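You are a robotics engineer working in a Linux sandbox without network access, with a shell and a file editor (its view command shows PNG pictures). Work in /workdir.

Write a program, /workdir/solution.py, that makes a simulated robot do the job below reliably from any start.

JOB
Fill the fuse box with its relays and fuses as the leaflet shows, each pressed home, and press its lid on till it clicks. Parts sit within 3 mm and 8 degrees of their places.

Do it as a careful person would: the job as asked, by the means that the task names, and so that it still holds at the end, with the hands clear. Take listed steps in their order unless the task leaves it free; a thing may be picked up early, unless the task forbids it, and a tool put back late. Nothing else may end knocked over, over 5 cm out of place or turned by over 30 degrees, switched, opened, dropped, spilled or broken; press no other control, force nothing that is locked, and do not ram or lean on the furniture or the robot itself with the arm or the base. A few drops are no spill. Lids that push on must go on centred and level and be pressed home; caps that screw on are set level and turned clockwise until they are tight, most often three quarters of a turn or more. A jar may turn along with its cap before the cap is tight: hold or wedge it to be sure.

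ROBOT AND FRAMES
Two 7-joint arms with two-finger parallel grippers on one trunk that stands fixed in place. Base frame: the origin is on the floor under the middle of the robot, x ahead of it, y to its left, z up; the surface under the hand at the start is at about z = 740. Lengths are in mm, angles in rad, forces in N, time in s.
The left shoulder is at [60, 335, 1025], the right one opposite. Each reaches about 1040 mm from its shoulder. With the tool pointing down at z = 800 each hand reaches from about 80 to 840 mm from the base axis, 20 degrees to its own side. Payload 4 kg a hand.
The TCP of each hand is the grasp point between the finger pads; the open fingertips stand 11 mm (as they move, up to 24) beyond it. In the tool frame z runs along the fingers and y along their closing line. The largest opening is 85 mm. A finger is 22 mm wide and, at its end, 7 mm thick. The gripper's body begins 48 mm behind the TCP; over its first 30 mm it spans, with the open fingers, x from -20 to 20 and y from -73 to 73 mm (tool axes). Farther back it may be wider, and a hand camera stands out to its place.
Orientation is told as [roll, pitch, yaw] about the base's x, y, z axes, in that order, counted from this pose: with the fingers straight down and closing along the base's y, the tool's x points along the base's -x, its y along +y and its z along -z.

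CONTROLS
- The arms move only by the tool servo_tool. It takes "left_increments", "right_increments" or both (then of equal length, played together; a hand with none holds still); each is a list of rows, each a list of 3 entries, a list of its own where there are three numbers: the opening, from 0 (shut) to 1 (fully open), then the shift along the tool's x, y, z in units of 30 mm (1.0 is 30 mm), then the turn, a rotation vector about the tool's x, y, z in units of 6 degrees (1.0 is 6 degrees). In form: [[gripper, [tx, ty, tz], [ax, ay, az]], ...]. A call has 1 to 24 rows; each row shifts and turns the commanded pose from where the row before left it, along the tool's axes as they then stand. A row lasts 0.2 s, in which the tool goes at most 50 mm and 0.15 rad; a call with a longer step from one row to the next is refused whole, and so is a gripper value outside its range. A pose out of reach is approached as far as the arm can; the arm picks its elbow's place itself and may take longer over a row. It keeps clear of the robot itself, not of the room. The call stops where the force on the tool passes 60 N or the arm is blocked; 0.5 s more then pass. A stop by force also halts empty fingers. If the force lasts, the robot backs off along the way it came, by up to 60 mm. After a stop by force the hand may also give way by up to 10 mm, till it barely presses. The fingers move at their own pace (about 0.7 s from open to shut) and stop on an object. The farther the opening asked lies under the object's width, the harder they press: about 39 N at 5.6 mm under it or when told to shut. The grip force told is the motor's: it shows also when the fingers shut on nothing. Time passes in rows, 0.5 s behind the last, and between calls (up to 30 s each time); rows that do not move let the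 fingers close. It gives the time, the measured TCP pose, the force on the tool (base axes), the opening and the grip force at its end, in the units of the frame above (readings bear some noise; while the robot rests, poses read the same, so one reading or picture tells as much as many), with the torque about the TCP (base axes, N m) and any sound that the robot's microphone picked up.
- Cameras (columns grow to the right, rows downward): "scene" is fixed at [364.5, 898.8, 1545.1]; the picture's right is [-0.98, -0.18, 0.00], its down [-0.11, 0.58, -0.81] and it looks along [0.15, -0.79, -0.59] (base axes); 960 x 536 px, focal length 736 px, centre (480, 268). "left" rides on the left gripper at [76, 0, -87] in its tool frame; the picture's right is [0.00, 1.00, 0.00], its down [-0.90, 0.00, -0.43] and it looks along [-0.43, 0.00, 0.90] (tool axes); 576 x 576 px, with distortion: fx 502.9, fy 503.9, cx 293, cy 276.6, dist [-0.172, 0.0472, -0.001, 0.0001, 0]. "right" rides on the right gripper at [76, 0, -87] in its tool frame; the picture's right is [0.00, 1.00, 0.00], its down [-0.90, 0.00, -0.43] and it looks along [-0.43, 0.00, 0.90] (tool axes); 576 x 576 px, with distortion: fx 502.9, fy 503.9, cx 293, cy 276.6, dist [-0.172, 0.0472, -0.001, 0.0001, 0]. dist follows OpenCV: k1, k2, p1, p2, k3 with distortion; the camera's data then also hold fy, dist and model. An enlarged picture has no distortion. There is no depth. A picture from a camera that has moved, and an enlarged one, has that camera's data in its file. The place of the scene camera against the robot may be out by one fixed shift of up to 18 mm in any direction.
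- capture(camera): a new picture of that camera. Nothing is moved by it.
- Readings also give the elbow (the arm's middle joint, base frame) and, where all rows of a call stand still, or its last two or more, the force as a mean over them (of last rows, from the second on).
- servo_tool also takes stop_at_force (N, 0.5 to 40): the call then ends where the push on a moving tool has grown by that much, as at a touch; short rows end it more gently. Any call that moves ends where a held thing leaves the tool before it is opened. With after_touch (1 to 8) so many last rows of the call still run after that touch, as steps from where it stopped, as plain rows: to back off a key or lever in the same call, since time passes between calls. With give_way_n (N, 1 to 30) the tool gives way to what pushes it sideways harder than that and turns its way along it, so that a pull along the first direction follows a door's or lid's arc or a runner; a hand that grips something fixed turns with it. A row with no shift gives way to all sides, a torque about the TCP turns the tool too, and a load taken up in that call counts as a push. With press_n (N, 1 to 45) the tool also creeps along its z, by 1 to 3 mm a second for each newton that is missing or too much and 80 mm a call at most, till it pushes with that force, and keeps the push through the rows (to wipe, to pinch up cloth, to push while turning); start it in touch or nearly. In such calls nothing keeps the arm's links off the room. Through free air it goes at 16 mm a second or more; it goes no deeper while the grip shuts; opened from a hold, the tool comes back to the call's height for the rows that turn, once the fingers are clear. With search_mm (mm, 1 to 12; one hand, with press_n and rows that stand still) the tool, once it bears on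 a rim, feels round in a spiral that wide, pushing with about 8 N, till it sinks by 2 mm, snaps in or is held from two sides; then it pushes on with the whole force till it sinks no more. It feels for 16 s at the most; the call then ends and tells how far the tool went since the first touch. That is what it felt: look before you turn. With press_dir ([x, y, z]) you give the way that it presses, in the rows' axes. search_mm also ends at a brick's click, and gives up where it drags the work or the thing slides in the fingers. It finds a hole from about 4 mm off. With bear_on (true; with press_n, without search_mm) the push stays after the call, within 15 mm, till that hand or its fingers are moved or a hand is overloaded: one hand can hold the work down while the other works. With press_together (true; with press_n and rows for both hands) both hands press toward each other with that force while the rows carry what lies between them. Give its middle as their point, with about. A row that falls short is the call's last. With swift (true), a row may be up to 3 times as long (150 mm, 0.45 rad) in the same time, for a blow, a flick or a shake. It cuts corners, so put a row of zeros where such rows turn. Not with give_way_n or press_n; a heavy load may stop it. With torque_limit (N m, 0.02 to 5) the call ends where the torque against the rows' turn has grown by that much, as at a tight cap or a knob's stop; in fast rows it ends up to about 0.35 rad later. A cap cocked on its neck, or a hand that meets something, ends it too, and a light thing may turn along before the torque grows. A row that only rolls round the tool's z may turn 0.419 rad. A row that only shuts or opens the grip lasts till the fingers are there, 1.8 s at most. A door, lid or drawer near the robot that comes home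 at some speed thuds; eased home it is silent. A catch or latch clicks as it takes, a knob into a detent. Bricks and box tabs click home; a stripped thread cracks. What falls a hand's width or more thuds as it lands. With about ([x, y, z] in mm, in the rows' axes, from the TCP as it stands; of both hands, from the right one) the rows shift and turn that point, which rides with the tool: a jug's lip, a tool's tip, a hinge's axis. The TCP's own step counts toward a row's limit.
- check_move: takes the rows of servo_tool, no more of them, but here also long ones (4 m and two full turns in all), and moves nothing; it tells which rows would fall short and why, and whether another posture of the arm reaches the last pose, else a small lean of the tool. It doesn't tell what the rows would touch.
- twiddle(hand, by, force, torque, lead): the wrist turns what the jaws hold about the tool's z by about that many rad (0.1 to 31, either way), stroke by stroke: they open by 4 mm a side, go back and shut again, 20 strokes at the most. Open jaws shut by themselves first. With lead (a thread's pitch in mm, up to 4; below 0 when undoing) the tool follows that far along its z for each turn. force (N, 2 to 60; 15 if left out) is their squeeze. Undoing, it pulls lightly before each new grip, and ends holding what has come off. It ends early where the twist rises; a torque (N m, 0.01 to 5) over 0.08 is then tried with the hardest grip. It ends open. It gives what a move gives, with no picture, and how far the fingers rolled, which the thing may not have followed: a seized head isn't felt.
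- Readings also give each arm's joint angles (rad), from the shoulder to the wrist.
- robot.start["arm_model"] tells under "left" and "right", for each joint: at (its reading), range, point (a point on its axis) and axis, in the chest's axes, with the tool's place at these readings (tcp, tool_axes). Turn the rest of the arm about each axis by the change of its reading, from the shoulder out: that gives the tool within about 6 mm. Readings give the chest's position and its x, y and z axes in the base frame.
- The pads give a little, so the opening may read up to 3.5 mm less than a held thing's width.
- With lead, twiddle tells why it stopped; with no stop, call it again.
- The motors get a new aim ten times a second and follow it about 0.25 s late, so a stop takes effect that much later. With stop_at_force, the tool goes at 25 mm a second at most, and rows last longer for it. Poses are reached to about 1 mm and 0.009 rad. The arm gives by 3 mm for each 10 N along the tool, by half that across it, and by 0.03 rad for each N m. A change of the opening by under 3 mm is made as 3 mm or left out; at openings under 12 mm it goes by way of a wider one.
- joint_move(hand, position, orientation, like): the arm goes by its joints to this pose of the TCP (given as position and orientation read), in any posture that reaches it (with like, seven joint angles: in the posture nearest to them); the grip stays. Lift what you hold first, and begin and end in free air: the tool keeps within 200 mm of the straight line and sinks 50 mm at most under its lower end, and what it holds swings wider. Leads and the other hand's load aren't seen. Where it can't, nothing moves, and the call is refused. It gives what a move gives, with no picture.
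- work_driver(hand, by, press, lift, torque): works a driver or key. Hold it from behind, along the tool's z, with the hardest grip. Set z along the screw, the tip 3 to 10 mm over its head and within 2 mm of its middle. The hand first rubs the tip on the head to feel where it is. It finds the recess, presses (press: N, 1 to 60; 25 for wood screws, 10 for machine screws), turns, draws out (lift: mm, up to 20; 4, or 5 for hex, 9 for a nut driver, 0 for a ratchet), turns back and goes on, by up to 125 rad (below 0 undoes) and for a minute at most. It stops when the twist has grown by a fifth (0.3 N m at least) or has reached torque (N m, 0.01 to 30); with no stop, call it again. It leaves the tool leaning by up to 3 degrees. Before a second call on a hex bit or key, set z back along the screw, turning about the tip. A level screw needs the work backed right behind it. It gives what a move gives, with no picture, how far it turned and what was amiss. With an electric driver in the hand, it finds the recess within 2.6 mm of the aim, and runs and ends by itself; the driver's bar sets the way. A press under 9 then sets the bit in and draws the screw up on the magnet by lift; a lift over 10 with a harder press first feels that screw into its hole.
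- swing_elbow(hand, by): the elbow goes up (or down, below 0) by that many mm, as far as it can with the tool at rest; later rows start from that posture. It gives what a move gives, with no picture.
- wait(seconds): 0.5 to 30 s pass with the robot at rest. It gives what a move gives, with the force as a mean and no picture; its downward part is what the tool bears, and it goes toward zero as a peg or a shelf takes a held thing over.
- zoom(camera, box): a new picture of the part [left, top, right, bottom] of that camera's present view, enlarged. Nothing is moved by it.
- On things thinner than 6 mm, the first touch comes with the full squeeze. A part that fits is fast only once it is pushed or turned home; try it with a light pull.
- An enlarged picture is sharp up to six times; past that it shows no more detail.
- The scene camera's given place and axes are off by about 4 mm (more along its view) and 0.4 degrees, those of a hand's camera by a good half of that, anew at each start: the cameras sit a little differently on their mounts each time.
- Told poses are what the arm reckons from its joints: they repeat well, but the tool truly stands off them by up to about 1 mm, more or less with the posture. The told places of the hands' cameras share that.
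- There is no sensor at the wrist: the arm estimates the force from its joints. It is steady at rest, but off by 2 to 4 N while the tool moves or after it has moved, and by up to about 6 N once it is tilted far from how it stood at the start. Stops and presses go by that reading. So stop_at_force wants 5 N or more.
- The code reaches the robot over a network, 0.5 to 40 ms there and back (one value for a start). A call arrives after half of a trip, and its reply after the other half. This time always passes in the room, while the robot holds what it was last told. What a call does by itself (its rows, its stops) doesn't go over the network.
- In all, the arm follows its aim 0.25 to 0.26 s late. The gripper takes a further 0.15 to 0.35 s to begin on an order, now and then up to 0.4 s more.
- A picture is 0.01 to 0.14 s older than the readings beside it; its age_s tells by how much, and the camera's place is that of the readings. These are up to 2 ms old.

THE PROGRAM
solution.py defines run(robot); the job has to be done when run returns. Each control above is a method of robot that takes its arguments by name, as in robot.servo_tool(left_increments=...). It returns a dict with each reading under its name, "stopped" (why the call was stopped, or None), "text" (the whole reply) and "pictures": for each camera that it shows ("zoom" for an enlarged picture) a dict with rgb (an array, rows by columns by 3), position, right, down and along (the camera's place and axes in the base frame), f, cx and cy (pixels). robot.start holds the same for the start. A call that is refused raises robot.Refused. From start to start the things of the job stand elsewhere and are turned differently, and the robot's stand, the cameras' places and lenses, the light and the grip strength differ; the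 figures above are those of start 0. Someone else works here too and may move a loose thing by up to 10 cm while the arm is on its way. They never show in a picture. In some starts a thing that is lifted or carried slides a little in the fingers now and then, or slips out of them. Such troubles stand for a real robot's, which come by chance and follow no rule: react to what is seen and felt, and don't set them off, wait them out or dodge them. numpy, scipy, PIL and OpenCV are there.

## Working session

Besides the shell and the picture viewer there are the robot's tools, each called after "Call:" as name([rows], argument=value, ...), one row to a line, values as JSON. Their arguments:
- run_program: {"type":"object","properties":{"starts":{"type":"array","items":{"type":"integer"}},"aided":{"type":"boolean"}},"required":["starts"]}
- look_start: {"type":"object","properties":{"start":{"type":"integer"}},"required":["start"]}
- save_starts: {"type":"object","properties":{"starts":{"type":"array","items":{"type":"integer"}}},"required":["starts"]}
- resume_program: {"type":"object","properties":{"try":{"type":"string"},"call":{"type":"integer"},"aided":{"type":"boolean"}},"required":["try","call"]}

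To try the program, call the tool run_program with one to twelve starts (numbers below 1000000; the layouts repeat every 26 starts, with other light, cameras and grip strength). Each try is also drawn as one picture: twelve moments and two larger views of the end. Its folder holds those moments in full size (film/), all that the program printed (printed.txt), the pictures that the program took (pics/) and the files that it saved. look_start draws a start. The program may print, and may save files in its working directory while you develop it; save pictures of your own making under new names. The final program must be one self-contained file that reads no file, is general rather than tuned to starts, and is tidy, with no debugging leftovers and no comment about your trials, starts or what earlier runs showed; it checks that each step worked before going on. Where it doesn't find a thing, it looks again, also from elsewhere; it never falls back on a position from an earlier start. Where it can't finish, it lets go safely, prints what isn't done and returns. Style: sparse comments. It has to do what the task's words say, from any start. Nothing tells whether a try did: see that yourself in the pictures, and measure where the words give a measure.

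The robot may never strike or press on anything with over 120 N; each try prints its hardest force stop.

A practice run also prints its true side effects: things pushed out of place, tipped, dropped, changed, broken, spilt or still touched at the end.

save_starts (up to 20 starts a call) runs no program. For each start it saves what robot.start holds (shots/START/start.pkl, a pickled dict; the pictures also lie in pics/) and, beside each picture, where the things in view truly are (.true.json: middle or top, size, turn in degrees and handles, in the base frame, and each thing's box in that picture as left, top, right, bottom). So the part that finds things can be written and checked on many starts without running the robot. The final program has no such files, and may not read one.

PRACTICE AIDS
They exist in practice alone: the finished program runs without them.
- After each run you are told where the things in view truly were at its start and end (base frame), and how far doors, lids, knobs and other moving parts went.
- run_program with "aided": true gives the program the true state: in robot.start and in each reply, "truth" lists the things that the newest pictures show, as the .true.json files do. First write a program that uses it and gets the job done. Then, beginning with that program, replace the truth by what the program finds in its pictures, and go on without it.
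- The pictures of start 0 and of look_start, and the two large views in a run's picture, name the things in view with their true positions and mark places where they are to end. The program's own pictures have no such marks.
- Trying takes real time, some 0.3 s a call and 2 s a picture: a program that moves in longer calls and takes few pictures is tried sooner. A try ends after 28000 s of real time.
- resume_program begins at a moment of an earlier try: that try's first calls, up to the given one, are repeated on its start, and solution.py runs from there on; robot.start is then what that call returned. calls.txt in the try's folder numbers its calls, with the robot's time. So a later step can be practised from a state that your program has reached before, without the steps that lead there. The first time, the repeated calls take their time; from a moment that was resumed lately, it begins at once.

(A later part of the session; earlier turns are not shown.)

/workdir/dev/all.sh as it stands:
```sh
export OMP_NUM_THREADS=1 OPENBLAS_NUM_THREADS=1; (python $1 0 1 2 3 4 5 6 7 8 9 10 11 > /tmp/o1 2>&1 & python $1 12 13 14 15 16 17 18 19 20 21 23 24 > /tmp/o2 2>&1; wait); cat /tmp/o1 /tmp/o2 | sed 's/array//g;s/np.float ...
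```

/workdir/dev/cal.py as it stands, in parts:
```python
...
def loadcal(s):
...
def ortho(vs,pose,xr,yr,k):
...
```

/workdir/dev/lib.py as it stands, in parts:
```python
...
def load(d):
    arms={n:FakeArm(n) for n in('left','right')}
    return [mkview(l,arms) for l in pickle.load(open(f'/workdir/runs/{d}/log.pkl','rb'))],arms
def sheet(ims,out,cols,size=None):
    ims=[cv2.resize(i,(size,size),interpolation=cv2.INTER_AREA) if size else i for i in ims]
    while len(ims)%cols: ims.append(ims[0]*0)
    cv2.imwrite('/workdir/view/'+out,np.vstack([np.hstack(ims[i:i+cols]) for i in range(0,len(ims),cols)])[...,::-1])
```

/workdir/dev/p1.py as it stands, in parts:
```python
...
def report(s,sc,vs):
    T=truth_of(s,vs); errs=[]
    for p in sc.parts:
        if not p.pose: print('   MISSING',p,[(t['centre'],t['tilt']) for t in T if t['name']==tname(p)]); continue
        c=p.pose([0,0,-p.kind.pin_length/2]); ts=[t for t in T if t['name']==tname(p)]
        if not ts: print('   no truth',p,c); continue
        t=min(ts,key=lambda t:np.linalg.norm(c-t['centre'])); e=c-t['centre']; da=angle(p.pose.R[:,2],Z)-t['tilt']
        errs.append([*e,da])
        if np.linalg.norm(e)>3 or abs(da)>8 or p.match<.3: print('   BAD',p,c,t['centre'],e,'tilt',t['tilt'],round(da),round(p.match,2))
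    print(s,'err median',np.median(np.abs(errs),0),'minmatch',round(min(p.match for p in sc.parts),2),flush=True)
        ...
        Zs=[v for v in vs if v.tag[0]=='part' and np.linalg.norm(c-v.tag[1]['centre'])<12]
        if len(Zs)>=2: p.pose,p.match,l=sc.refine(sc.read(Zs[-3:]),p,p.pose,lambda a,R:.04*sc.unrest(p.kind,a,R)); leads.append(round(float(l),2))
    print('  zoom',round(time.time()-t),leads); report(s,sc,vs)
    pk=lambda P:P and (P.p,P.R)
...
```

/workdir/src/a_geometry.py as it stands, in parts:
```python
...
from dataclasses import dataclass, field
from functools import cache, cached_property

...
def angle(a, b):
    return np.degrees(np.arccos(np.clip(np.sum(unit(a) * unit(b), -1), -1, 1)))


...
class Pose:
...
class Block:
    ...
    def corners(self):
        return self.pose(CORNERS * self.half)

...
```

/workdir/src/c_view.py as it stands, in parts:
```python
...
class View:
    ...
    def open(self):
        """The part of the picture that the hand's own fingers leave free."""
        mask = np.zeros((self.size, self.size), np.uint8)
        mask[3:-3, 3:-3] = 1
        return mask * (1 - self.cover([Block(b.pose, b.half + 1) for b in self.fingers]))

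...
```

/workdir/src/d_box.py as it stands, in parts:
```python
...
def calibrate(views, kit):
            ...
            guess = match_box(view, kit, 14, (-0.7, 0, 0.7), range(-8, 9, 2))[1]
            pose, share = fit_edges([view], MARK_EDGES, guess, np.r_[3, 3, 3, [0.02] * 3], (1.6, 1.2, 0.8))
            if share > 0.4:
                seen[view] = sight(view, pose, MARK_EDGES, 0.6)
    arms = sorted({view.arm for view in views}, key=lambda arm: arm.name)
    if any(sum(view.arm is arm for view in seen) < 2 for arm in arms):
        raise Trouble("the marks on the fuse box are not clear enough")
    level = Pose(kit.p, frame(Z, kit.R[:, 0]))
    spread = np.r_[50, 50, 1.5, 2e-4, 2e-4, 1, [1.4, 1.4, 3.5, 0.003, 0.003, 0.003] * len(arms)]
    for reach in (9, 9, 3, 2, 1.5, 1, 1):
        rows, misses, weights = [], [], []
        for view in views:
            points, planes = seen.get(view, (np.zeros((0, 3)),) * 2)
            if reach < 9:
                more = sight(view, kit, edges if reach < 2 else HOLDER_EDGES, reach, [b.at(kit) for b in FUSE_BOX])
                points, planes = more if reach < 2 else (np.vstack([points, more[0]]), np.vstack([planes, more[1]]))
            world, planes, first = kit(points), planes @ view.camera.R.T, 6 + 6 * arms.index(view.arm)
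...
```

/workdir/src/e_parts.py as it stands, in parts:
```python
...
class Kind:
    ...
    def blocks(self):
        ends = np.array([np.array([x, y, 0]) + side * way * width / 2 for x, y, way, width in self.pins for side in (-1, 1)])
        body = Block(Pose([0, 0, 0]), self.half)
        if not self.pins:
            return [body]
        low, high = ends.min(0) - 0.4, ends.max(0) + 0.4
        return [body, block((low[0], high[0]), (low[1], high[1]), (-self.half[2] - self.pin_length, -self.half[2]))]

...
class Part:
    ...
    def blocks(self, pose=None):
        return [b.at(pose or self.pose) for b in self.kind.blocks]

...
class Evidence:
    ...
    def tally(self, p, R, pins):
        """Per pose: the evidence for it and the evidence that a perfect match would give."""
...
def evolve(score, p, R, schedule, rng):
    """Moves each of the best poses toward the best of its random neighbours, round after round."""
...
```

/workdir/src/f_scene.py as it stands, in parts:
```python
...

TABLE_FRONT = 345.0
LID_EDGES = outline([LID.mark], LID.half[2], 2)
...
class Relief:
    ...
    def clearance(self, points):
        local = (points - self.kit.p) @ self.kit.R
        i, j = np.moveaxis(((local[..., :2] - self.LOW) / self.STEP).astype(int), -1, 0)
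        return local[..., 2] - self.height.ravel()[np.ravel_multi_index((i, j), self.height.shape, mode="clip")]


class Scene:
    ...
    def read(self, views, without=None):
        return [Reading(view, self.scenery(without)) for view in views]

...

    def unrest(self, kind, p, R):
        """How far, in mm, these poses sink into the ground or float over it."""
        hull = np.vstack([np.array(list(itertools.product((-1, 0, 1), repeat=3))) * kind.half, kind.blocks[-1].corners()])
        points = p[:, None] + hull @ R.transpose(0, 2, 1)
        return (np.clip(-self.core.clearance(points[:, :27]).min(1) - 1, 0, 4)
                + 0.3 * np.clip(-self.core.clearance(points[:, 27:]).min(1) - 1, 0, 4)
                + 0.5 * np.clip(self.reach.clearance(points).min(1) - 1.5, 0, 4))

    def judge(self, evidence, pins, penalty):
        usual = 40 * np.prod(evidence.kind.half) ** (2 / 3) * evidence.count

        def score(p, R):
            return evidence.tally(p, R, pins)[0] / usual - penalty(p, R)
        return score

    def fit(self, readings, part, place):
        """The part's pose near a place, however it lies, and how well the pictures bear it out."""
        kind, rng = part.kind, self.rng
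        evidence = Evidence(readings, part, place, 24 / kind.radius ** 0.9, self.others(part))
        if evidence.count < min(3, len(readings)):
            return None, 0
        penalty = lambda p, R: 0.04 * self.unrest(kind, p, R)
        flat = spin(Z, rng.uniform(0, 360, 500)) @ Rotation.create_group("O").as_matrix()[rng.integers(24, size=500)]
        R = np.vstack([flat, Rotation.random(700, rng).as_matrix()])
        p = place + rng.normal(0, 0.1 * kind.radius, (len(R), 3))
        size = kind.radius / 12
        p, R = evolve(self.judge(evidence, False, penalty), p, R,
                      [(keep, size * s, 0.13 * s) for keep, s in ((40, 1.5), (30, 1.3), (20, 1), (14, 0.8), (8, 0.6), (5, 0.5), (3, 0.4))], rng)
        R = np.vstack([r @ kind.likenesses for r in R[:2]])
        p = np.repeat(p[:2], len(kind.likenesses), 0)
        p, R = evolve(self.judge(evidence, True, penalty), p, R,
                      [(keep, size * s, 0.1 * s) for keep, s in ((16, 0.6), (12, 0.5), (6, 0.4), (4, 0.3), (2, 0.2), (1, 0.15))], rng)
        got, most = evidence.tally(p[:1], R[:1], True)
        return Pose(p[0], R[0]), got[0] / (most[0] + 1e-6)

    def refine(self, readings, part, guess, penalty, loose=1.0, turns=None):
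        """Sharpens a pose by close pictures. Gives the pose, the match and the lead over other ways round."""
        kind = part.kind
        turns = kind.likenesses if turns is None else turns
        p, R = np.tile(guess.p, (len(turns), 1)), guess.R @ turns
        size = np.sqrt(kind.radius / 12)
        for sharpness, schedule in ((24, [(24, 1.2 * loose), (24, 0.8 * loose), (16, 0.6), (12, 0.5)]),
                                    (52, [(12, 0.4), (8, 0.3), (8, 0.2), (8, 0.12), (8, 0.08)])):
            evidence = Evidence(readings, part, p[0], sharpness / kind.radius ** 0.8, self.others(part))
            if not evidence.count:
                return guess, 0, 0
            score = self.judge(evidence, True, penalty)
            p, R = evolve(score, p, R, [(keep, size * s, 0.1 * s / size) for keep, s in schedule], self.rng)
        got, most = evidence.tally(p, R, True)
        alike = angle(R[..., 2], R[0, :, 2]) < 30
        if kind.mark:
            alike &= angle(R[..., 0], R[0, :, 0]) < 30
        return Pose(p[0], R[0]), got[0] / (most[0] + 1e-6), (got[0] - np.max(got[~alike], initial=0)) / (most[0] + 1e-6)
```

View /workdir/view/a.png

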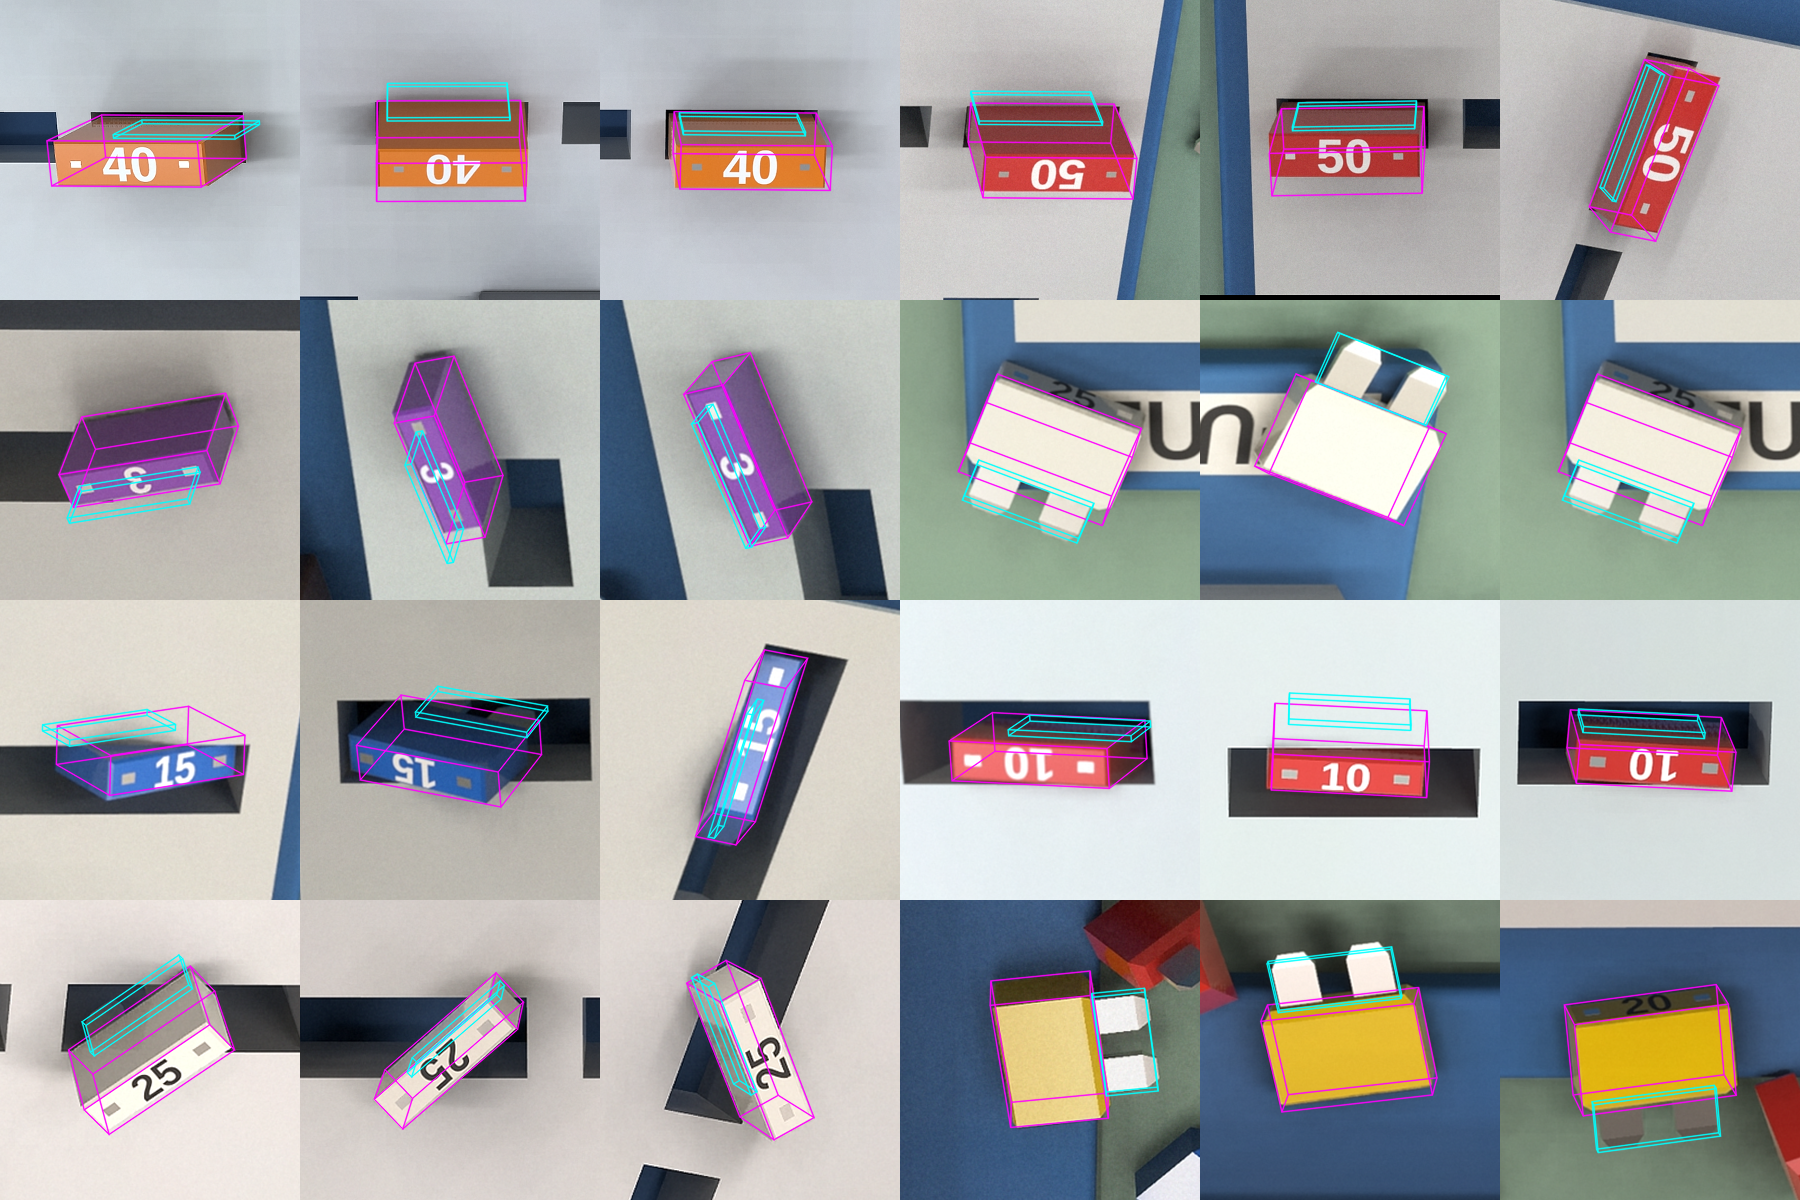

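```bash
cd /workdir && python - <<'E'
p='/workdir/src/f_scene.py'; s=open(p).read()
a=s.index("    def unrest"); b=s.index("    def fit(")
s=s[:a]+'''    def unrest(self, kind, p, R):
        """A cost for poses that sink into the ground, float over it or stand askew."""
        hull = np.vstack([np.array(list(itertools.product((-1, 0, 1), repeat=3))) * kind.half, kind.blocks[-1].corners()])
        points = p[:, None] + hull @ R.transpose(0, 2, 1)
        askew = np.degrees(np.arccos(np.abs(R[:, 2]).max(1).clip(0, 1)))
        return (0.04 * np.clip(-self.core.clearance(points[:, :27]).min(1) - 1, 0, 4)
                + 0.003 * np.clip(-self.core.clearance(points[:, 27:]).min(1) - 1, 0, 4)
                + 0.02 * np.clip(self.reach.clearance(points).min(1) - 1.5, 0, 4) + 0.025 * askew / (askew + 8))

    @staticmethod
    def judge(evidence, trim, penalty, bar=0.0):
        usual = 40 * np.prod(evidence.kind.half) ** (2 / 3) * evidence.count

        def score(p, R):
            got, most = evidence.tally(p, R, trim)
            return (got - bar * most) / usual - penalty(p, R)
        return score

'''+s[b:]
s=s.replace("lambda p, R: 0.04 * self.unrest(kind, p, R)","partial(self.unrest, kind)")
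s=s.replace("score = self.judge(evidence, True, penalty)\n","score = self.judge(evidence, True, penalty, BAR)\n")
s=s.replace("evolve(self.judge(evidence, True, penalty), p, R,","evolve(self.judge(evidence, True, penalty, 0.5 * BAR), p, R,")
s=s.replace("(got[0] - np.max(got[~alike], initial=0)) / (most[0] + 1e-6)","marks[0] - np.max(marks[~alike], initial=marks[0] - 1)")
s=s.replace("        alike = angle(R[..., 2]","        marks, alike = score(p, R), angle(R[..., 2]")
s=s.replace("TABLE_FRONT = 345.0","BAR = 0.5\nTABLE_FRONT = 345.0")
open(p,'w').write(s)
p='/workdir/src/a_geometry.py'; s=open(p).read()
s=s.replace("cache, cached_property","cache, cached_property, partial")
open(p,'w').write(s)
p='/workdir/src/d_box.py'; s=open(p).read()
s=s.replace("np.r_[50, 50, 1.5, 2e-4","np.r_[50, 50, 0.25, 2e-4")
open(p,'w').write(s)
p='/workdir/dev/p1.py'; s=open(p).read()
s=s.replace("lambda a,R:.04*sc.unrest(p.kind,a,R)","partial(sc.unrest,p.kind)").replace("print('  zoom',round(time.time()-t),leads)","print('  zoom')").replace("np.linalg.norm(e)>3","np.linalg.norm(e)>2.2")
open(p,'w').write(s)
E
rm /tmp/cal*.pkl; bash dev/all.sh dev/p1.py | grep -v ' leaf ' | awk '/zoom/{z=1;next} z||/MISS/{print} /err median/{z=0}'
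```

```text
0 err median [0.4  0.23 0.45 0.59] minmatch 0.63
   BAD green large fuse [654.33 196.25 768.61] [654.0, 196.0, 765.0] [0.33 0.25 3.61] tilt 3 -1 0.67
1 err median [0.31 0.29 0.75 0.37] minmatch 0.66
   BAD black cube relay [745.84  -7.65 755.76] [746.0, -9.0, 754.0] [-0.16  1.35  1.76] tilt 90 0 0.67
   BAD brown slim relay [641.04  -8.35 738.48] [631.0, -17.0, 756.0] [ 10.04   8.65 -17.52] tilt 90 0 1.0
2 err median [0.25 0.63 0.74 0.72] minmatch 0.52
   BAD green large fuse [603.78  96.12 768.97] [604.0, 96.0, 765.0] [-0.22  0.12  3.97] tilt 3 0 0.7
3 err median [0.26 0.28 0.79 0.35] minmatch 0.64
   BAD purple small fuse [486.33  18.74 742.16] [486.0, 19.0, 749.0] [ 0.33 -0.26 -6.84] tilt 180 -177 0.56
4 err median [0.26 0.34 0.53 0.91] minmatch 0.56
5 err median [0.45 0.49 0.64 0.82] minmatch 0.57
   BAD red small fuse [538.55  31.75 747.04] [535.0, 30.0, 753.0] [ 3.55  1.75 -5.96] tilt 150 -120 0.63
6 err median [0.53 0.57 0.5  0.36] minmatch 0.63
7 err median [0.34 0.24 0.58 0.45] minmatch 0.6
   BAD grey cube relay [775.49 244.09 759.06] [775.0, 242.0, 760.0] [ 0.49  2.09 -0.94] tilt 112 -1 0.58
   BAD red large fuse [594.85 285.57 745.91] [595.0, 283.0, 747.0] [-0.15  2.57 -1.09] tilt 98 -4 0.71
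8 err median [0.41 0.74 0.64 0.93] minmatch 0.32
9 err median [0.27 0.22 0.54 0.76] minmatch 0.65
   BAD black cube relay [ 550.38 -444.61  719.18] [796.0, -3.0, 754.0] [-245.62 -441.61  -34.82] tilt 90 -90 1.0
10 err median [0.47 0.36 0.95 0.54] minmatch 0.58
   BAD brown slim relay [490.69 185.42 729.04] [729.0, -31.0, 748.0] [-238.31  216.42  -18.96] tilt 90 0 1.0
11 err median [0.58 0.42 0.55 0.79] minmatch 0.51
12 err median [0.38 0.11 0.41 0.61] minmatch 0.61
13 err median [0.44 0.3  0.62 0.37] minmatch 0.61
14 err median [0.36 0.3  0.43 0.43] minmatch 0.58
   BAD black cube relay [ 501.82 -450.64  724.17] [752.0, -36.0, 754.0] [-250.18 -414.64  -29.83] tilt 90 0 1.0
15 err median [0.36 0.42 0.75 0.64] minmatch 0.55
   BAD black cube relay [ 547.83 -557.74  723.61] [791.0, -25.0, 754.0] [-243.17 -532.74  -30.39] tilt 90 0 1.0
16 err median [0.35 0.37 0.67 0.34] minmatch 0.68
   BAD brown slim relay [504.21 145.75 726.09] [731.0, 81.0, 748.0] [-226.79   64.75  -21.91] tilt 90 -90 0.69
17 err median [0.29 0.71 0.82 0.53] minmatch 0.54
18 err median [0.37 0.76 0.61 0.42] minmatch 0.61
   BAD black cube relay [ 342.06 -331.65  794.8 ] [649.0, -282.0, 762.0] [-306.94  -49.65   32.8 ] tilt 90 90 0.61
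   BAD blue small fuse [602.4  107.44 756.72] [604.0, 107.0, 757.0] [-1.6   0.44 -0.28] tilt 10 -10 0.87
   BAD yellow small fuse [481.02 -80.88 742.16] [481.0, -81.0, 749.0] [ 0.02  0.12 -6.84] tilt 180 -177 0.79
19 err median [0.22 0.33 0.58 0.3 ] minmatch 0.59
20 err median [0.32 0.39 0.42 0.6 ] minmatch 0.61
21 err median [0.45 0.28 0.3  0.69] minmatch 0.49
23 err median [0.58 0.24 0.25 0.75] minmatch 0.56
24 err median [0.27 0.26 0.68 0.73] minmatch 0.63
```

```bash
cd /workdir && cat > /tmp/a.py <<'E'
exec(open('/workdir/dev/cal.py').read())
ims=[]
for s in (19,8):
    vs,arms,kit=loadcal(s)
    S=[v for v in vs if v.tag in('first','survey')]
    ims.append(ortho(S,Pose([0,0,740]),(150,1000),(-800,700),.6))
sheet(ims,'a.png',2)
for s in (0,8,19):
  p=pickle.load(open(f'/workdir/shots/{s}/start.pkl','rb'))['pictures']['scene']
  R=np.array([p['right'],p['down'],p['along']]).T; c=np.array(p['position'])
  if s==0:
    for px in ([678,133],[690,535],[80,472],[352,110]):
        r=R@[(px[0]-p['cx'])/p['f'],(px[1]-p['cy'])/p['f'],1]; print(c+r*(740-c[2])/r[2])
E
python /tmp/a.py
```

```text
[ 191.17 -829.61  740.  ]
[208.82 319.2  740.  ]
[1010.3   372.28  740.  ]
[1027.41 -811.22  740.  ]
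```

View /workdir/view/a.png

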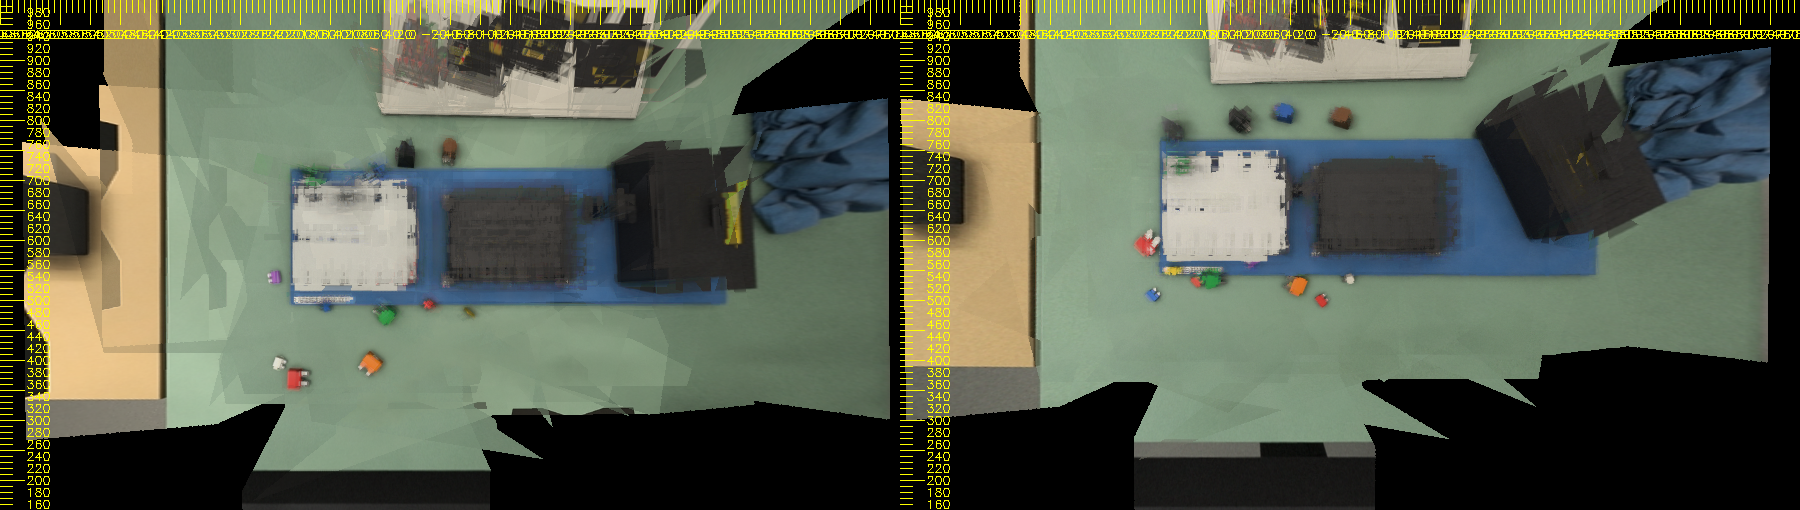

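```bash
cd /workdir; wc -l src/*.py dev/*.py; cat src/a_geometry.py src/b_arm.py
```

```text
  113 src/a_geometry.py
  134 src/b_arm.py
  111 src/c_view.py
  130 src/d_box.py
  287 src/e_parts.py
  229 src/f_scene.py
   57 dev/ba0.py
   76 dev/base0.py
   59 dev/base1.py
   48 dev/cal.py
   11 dev/dbg.py
   20 dev/e1.py
   11 dev/e10.py
   16 dev/e2.py
   21 dev/e3.py
   27 dev/e4.py
   31 dev/e5.py
   21 dev/e6.py
   14 dev/e7.py
   33 dev/e8.py
   44 dev/e9.py
   25 dev/lib.py
   35 dev/p1.py
   36 dev/s1.py
   10 dev/sheet.py
    6 dev/truth.py
 1605 total
"""Fills the fuse box with its relays and fuses and presses its lid on."""
import copy
import itertools
from dataclasses import dataclass, field
from functools import cache, cached_property, partial

import cv2
import numpy as np
from scipy import ndimage
from scipy.spatial.transform import Rotation

X, Y, Z = np.eye(3)


# ---------------------------------------------------------------- geometry

def unit(v):
    v = np.asarray(v, float)
    return v / np.maximum(np.linalg.norm(v, axis=-1, keepdims=True), 1e-12)


def turn(vector):
    return Rotation.from_rotvec(vector).as_matrix()


def spin(axis, degrees):
    return turn(np.multiply.outer(np.radians(degrees), axis))


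def turn_of(R):
    return Rotation.from_matrix(R).as_rotvec()


def angle(a, b):
    return np.degrees(np.arccos(np.clip(np.sum(unit(a) * unit(b), -1), -1, 1)))


def swing(a, b):
    """The least rotation that takes direction a to direction b."""
    return turn(unit(np.cross(a, b)) * np.radians(angle(a, b))[..., None])


def frame(z, x):
    z = unit(z)
    y = unit(np.cross(z, x))
    return np.stack([np.cross(y, z), y, z], -1)


@dataclass
class Pose:
    p: np.ndarray
    R: np.ndarray = field(default_factory=lambda: np.eye(3))

    def __post_init__(self):
        self.p = np.asarray(self.p, float)

    def __call__(self, points):
        return np.asarray(points, float) @ self.R.T + self.p

    def __matmul__(self, other):
        return Pose(self(other.p), self.R @ other.R)

    def __add__(self, shift):
        return Pose(self.p + shift, self.R)

    def inverse(self):
        return Pose(-self.p @ self.R, self.R.T)

    def back(self, distance):
        return self + self.R[:, 2] * -distance

    def nudged(self, step):
        return Pose(self.p + step[:3], turn(step[3:]) @ self.R)


DOWN = np.diag([-1.0, 1.0, -1.0])
CORNERS = np.array(list(itertools.product((-1.0, 1.0), repeat=3)))


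@dataclass
class Block:
    pose: Pose
    half: np.ndarray

    def corners(self):
        return self.pose(CORNERS * self.half)

    def at(self, pose):
        return Block(pose @ self.pose, self.half)

    def distance(self, points):
        over = np.abs((points - self.pose.p) @ self.pose.R) - self.half
        return np.linalg.norm(np.maximum(over, 0), axis=-1) + np.minimum(over.max(-1), 0)

    def hit(self, origin, rays):
        """How far along each ray the block begins; infinite where the ray misses it."""
        start, enter, leave = (origin - self.pose.p) @ self.pose.R, -np.inf, np.inf
        for k in range(3):
            slope = rays @ self.pose.R[:, k] + 1e-12
            a, b = (-self.half[k] - start[k]) / slope, (self.half[k] - start[k]) / slope
            enter, leave = np.maximum(enter, np.minimum(a, b)), np.minimum(leave, np.maximum(a, b))
        return np.where((enter < leave) & (leave > 0), enter, np.inf)


def block(x, y, z):
    limits = np.array([x, y, z], float)
    return Block(Pose(limits.mean(1)), np.abs(limits[:, 1] - limits[:, 0]) / 2)


def hidden(origin, points, blocks, slack=0.5):
    far = np.linalg.norm(points - origin, axis=-1)
    rays = (points - origin) / far[..., None]
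    return np.any([b.hit(origin, rays) < far - slack for b in blocks] + [far < 0], 0)


# ---------------------------------------------------------------- arms

UPPER_ARM, FOREARM, HAND = 420.8, 314.3, 309.4
CAMERA = Pose([76, 0, -87], frame([-0.43, 0, 0.903], Y))


class Trouble(Exception):
    """A step did not work."""


def tip_reach(opening):
    return np.sqrt(57.15 ** 2 - (opening / 2 - 5.5) ** 2) - 33.15


def fingers(opening):
    """Pad, backing, knuckle and link of each finger, in the tool frame."""
    tip, gap = tip_reach(opening), opening / 2
    shapes = [(11, gap, gap + 7.5, tip - 37.5, tip), (7.5, gap + 7.5, gap + 14.5, tip - 40, tip - 6),
              (15, gap, gap + 34, tip - 60, tip - 41), (18, max(gap - 14, 0), 73, -80, tip - 50)]
    return [block((-x, x), (side * y0, side * y1), (z0, z1)) for x, y0, y1, z0, z1 in shapes for side in (-1, 1)]


HAND_BODY = [block((-20, 20), (-43, 43), (-100, -48)), block((-46, 46), (-46, 46), (-310, -100)),
             block((20, 100), (-21, 21), (-118, -82)), block((-56, -20), (-22, 22), (-122, -82)),
             block((35, 83), (-48, 48), (-172, -134))]


class Arm:
    def __init__(self, rig, name):
        self.rig, self.name = rig, name
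        self.side = 1 if name == "left" else -1
        self.shoulder = np.array([60.0, 335.0 * self.side, 1025.0])
        self.aim = self.pose
        self.opening = 85.0
        self.mount_error, self.cast = np.zeros(6), np.ones(3, np.float32)

    def read(self, what):
        return self.rig.state[f"{self.name}_{what}"]

    @property
    def pose(self):
        return Pose(self.read("position"), Rotation.from_euler("xyz", self.read("orientation")).as_matrix() @ DOWN)

    @property
    def width(self):
        return self.read("width")

    def posture(self, p, R):
        """Shoulder to wrist distance, wrist bend and wrist roll at these poses."""
        z = R[..., 2]
        line = p - HAND * z - self.shoulder
        span, along = np.linalg.norm(line, axis=-1), unit(line)
        foot = np.minimum((UPPER_ARM ** 2 - FOREARM ** 2 + span ** 2) / (2 * span), UPPER_ARM - 1)
        out = unit(np.cross(np.cross(along, [0, 0.6 * self.side, 1]), along))
        forearm = line - along * foot[..., None] - out * np.sqrt(UPPER_ARM ** 2 - foot ** 2)[..., None]
        hinge = unit(np.cross(forearm, z))
        roll = np.arctan2(-np.sum(hinge * R[..., 0], -1), -np.sum(hinge * R[..., 1], -1))
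        return span, angle(forearm, z), roll

    def strain(self, p, R):
        """0 for an easy pose, 1 and more for one out of reach."""
        span, bend, roll = self.posture(p, R)
        return np.clip(np.max([(span - 690) / 36, (330 - span) / 60, (bend - 98) / 14, (30 - bend) / 18,
                               (np.abs(roll) - 2.5) / 0.45], 0), 0, None)

    def line(self, start, goal, step):
        """Poses from start to goal, rolling the way round that the wrist allows."""
        lean = turn_of(swing(start.R[:, 2], goal.R[:, 2]))
        roll = turn_of((turn(lean) @ start.R).T @ goal.R)[2]

        def between(t):
            return start.p + np.outer(t, goal.p - start.p), turn(np.outer(t, lean)) @ start.R @ turn(np.outer(t * roll, Z))

        wrist = np.unwrap(self.posture(*between(np.linspace(0, 1, 30)))[2])
        if start is self.aim:
            wrist += 2 * np.pi * np.round((self.side * self.read("joint angles")[6] - wrist[0]) / (2 * np.pi))
        if abs(wrist[-1]) > np.pi + 0.1:
            roll -= 2 * np.pi * np.sign(wrist[-1])
        count = int(max(np.linalg.norm(goal.p - start.p) / step, np.hypot(np.linalg.norm(lean), roll) / 0.14)) + 1
        return [Pose(p, R) for p, R in zip(*between(np.arange(1, count + 1) / count))]

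    def route(self, goals, step=45):
        poses = [self.aim]
        for goal in goals:
            poses += self.line(poses[-1], goal, step)
        return poses[1:]

    def rows(self, poses):
        steps = [a.inverse() @ b for a, b in zip([self.aim] + poses, poses)]
        return [[float(self.opening / 85), (s.p / 30).tolist(), (turn_of(s.R) / np.radians(6)).tolist()] for s in steps]

    def move(self, *goals, step=45, **options):
        return self.rig.play({self: self.route(goals, step)}, **options)

    def grip(self, opening):
        self.opening = opening
        return self.rig.play({self: [self.aim]})

    def look(self, point=None, radius=None):
        """A picture from this hand's camera, enlarged about a point if one is given."""
        box = [0, 0, 576, 576]
        if point is not None:
            v = (self.pose @ CAMERA).inverse()(point)
            xy = v[:2] / v[2]
            half = np.clip(503 * radius / v[2], 48, 288)
            centre = np.clip([293, 277] + 503 * xy * (1 - 0.16 * xy @ xy), half, 576 - half)
            box = [*(centre - half), *(centre + half)]
        reply = self.rig.robot.zoom(camera=self.name, box=[float(b) for b in box])
        return View(reply["pictures"]["zoom"], self)


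class Rig:
    def __init__(self, robot):
        self.robot, self.state = robot, robot.start
        self.left, self.right = Arm(self, "left"), Arm(self, "right")
        self.heard = False

    def play(self, routes, settle=0, **options):
        """Runs the hands along their routes together; tells whether they got to the end."""
        count = max(map(len, routes.values())) + settle
        routes = {arm: route + route[-1:] * (count - len(route)) for arm, route in routes.items()}
        for first in range(0, count, 24):
            parts = {arm: route[first:first + 24] for arm, route in routes.items()}
            self.state = self.robot.servo_tool(**{f"{arm.name}_increments": arm.rows(part) for arm, part in parts.items()},
                                               **options)
            self.heard |= any(sound in str(self.state.get("heard")) for sound in ("snap", "click"))
            stopped = bool(self.state["stopped"]) or any("out of reach" in key for key in self.state)
            for arm, part in parts.items():
                arm.aim = arm.pose if stopped else part[-1]
            if stopped:
                return False
        return True
```

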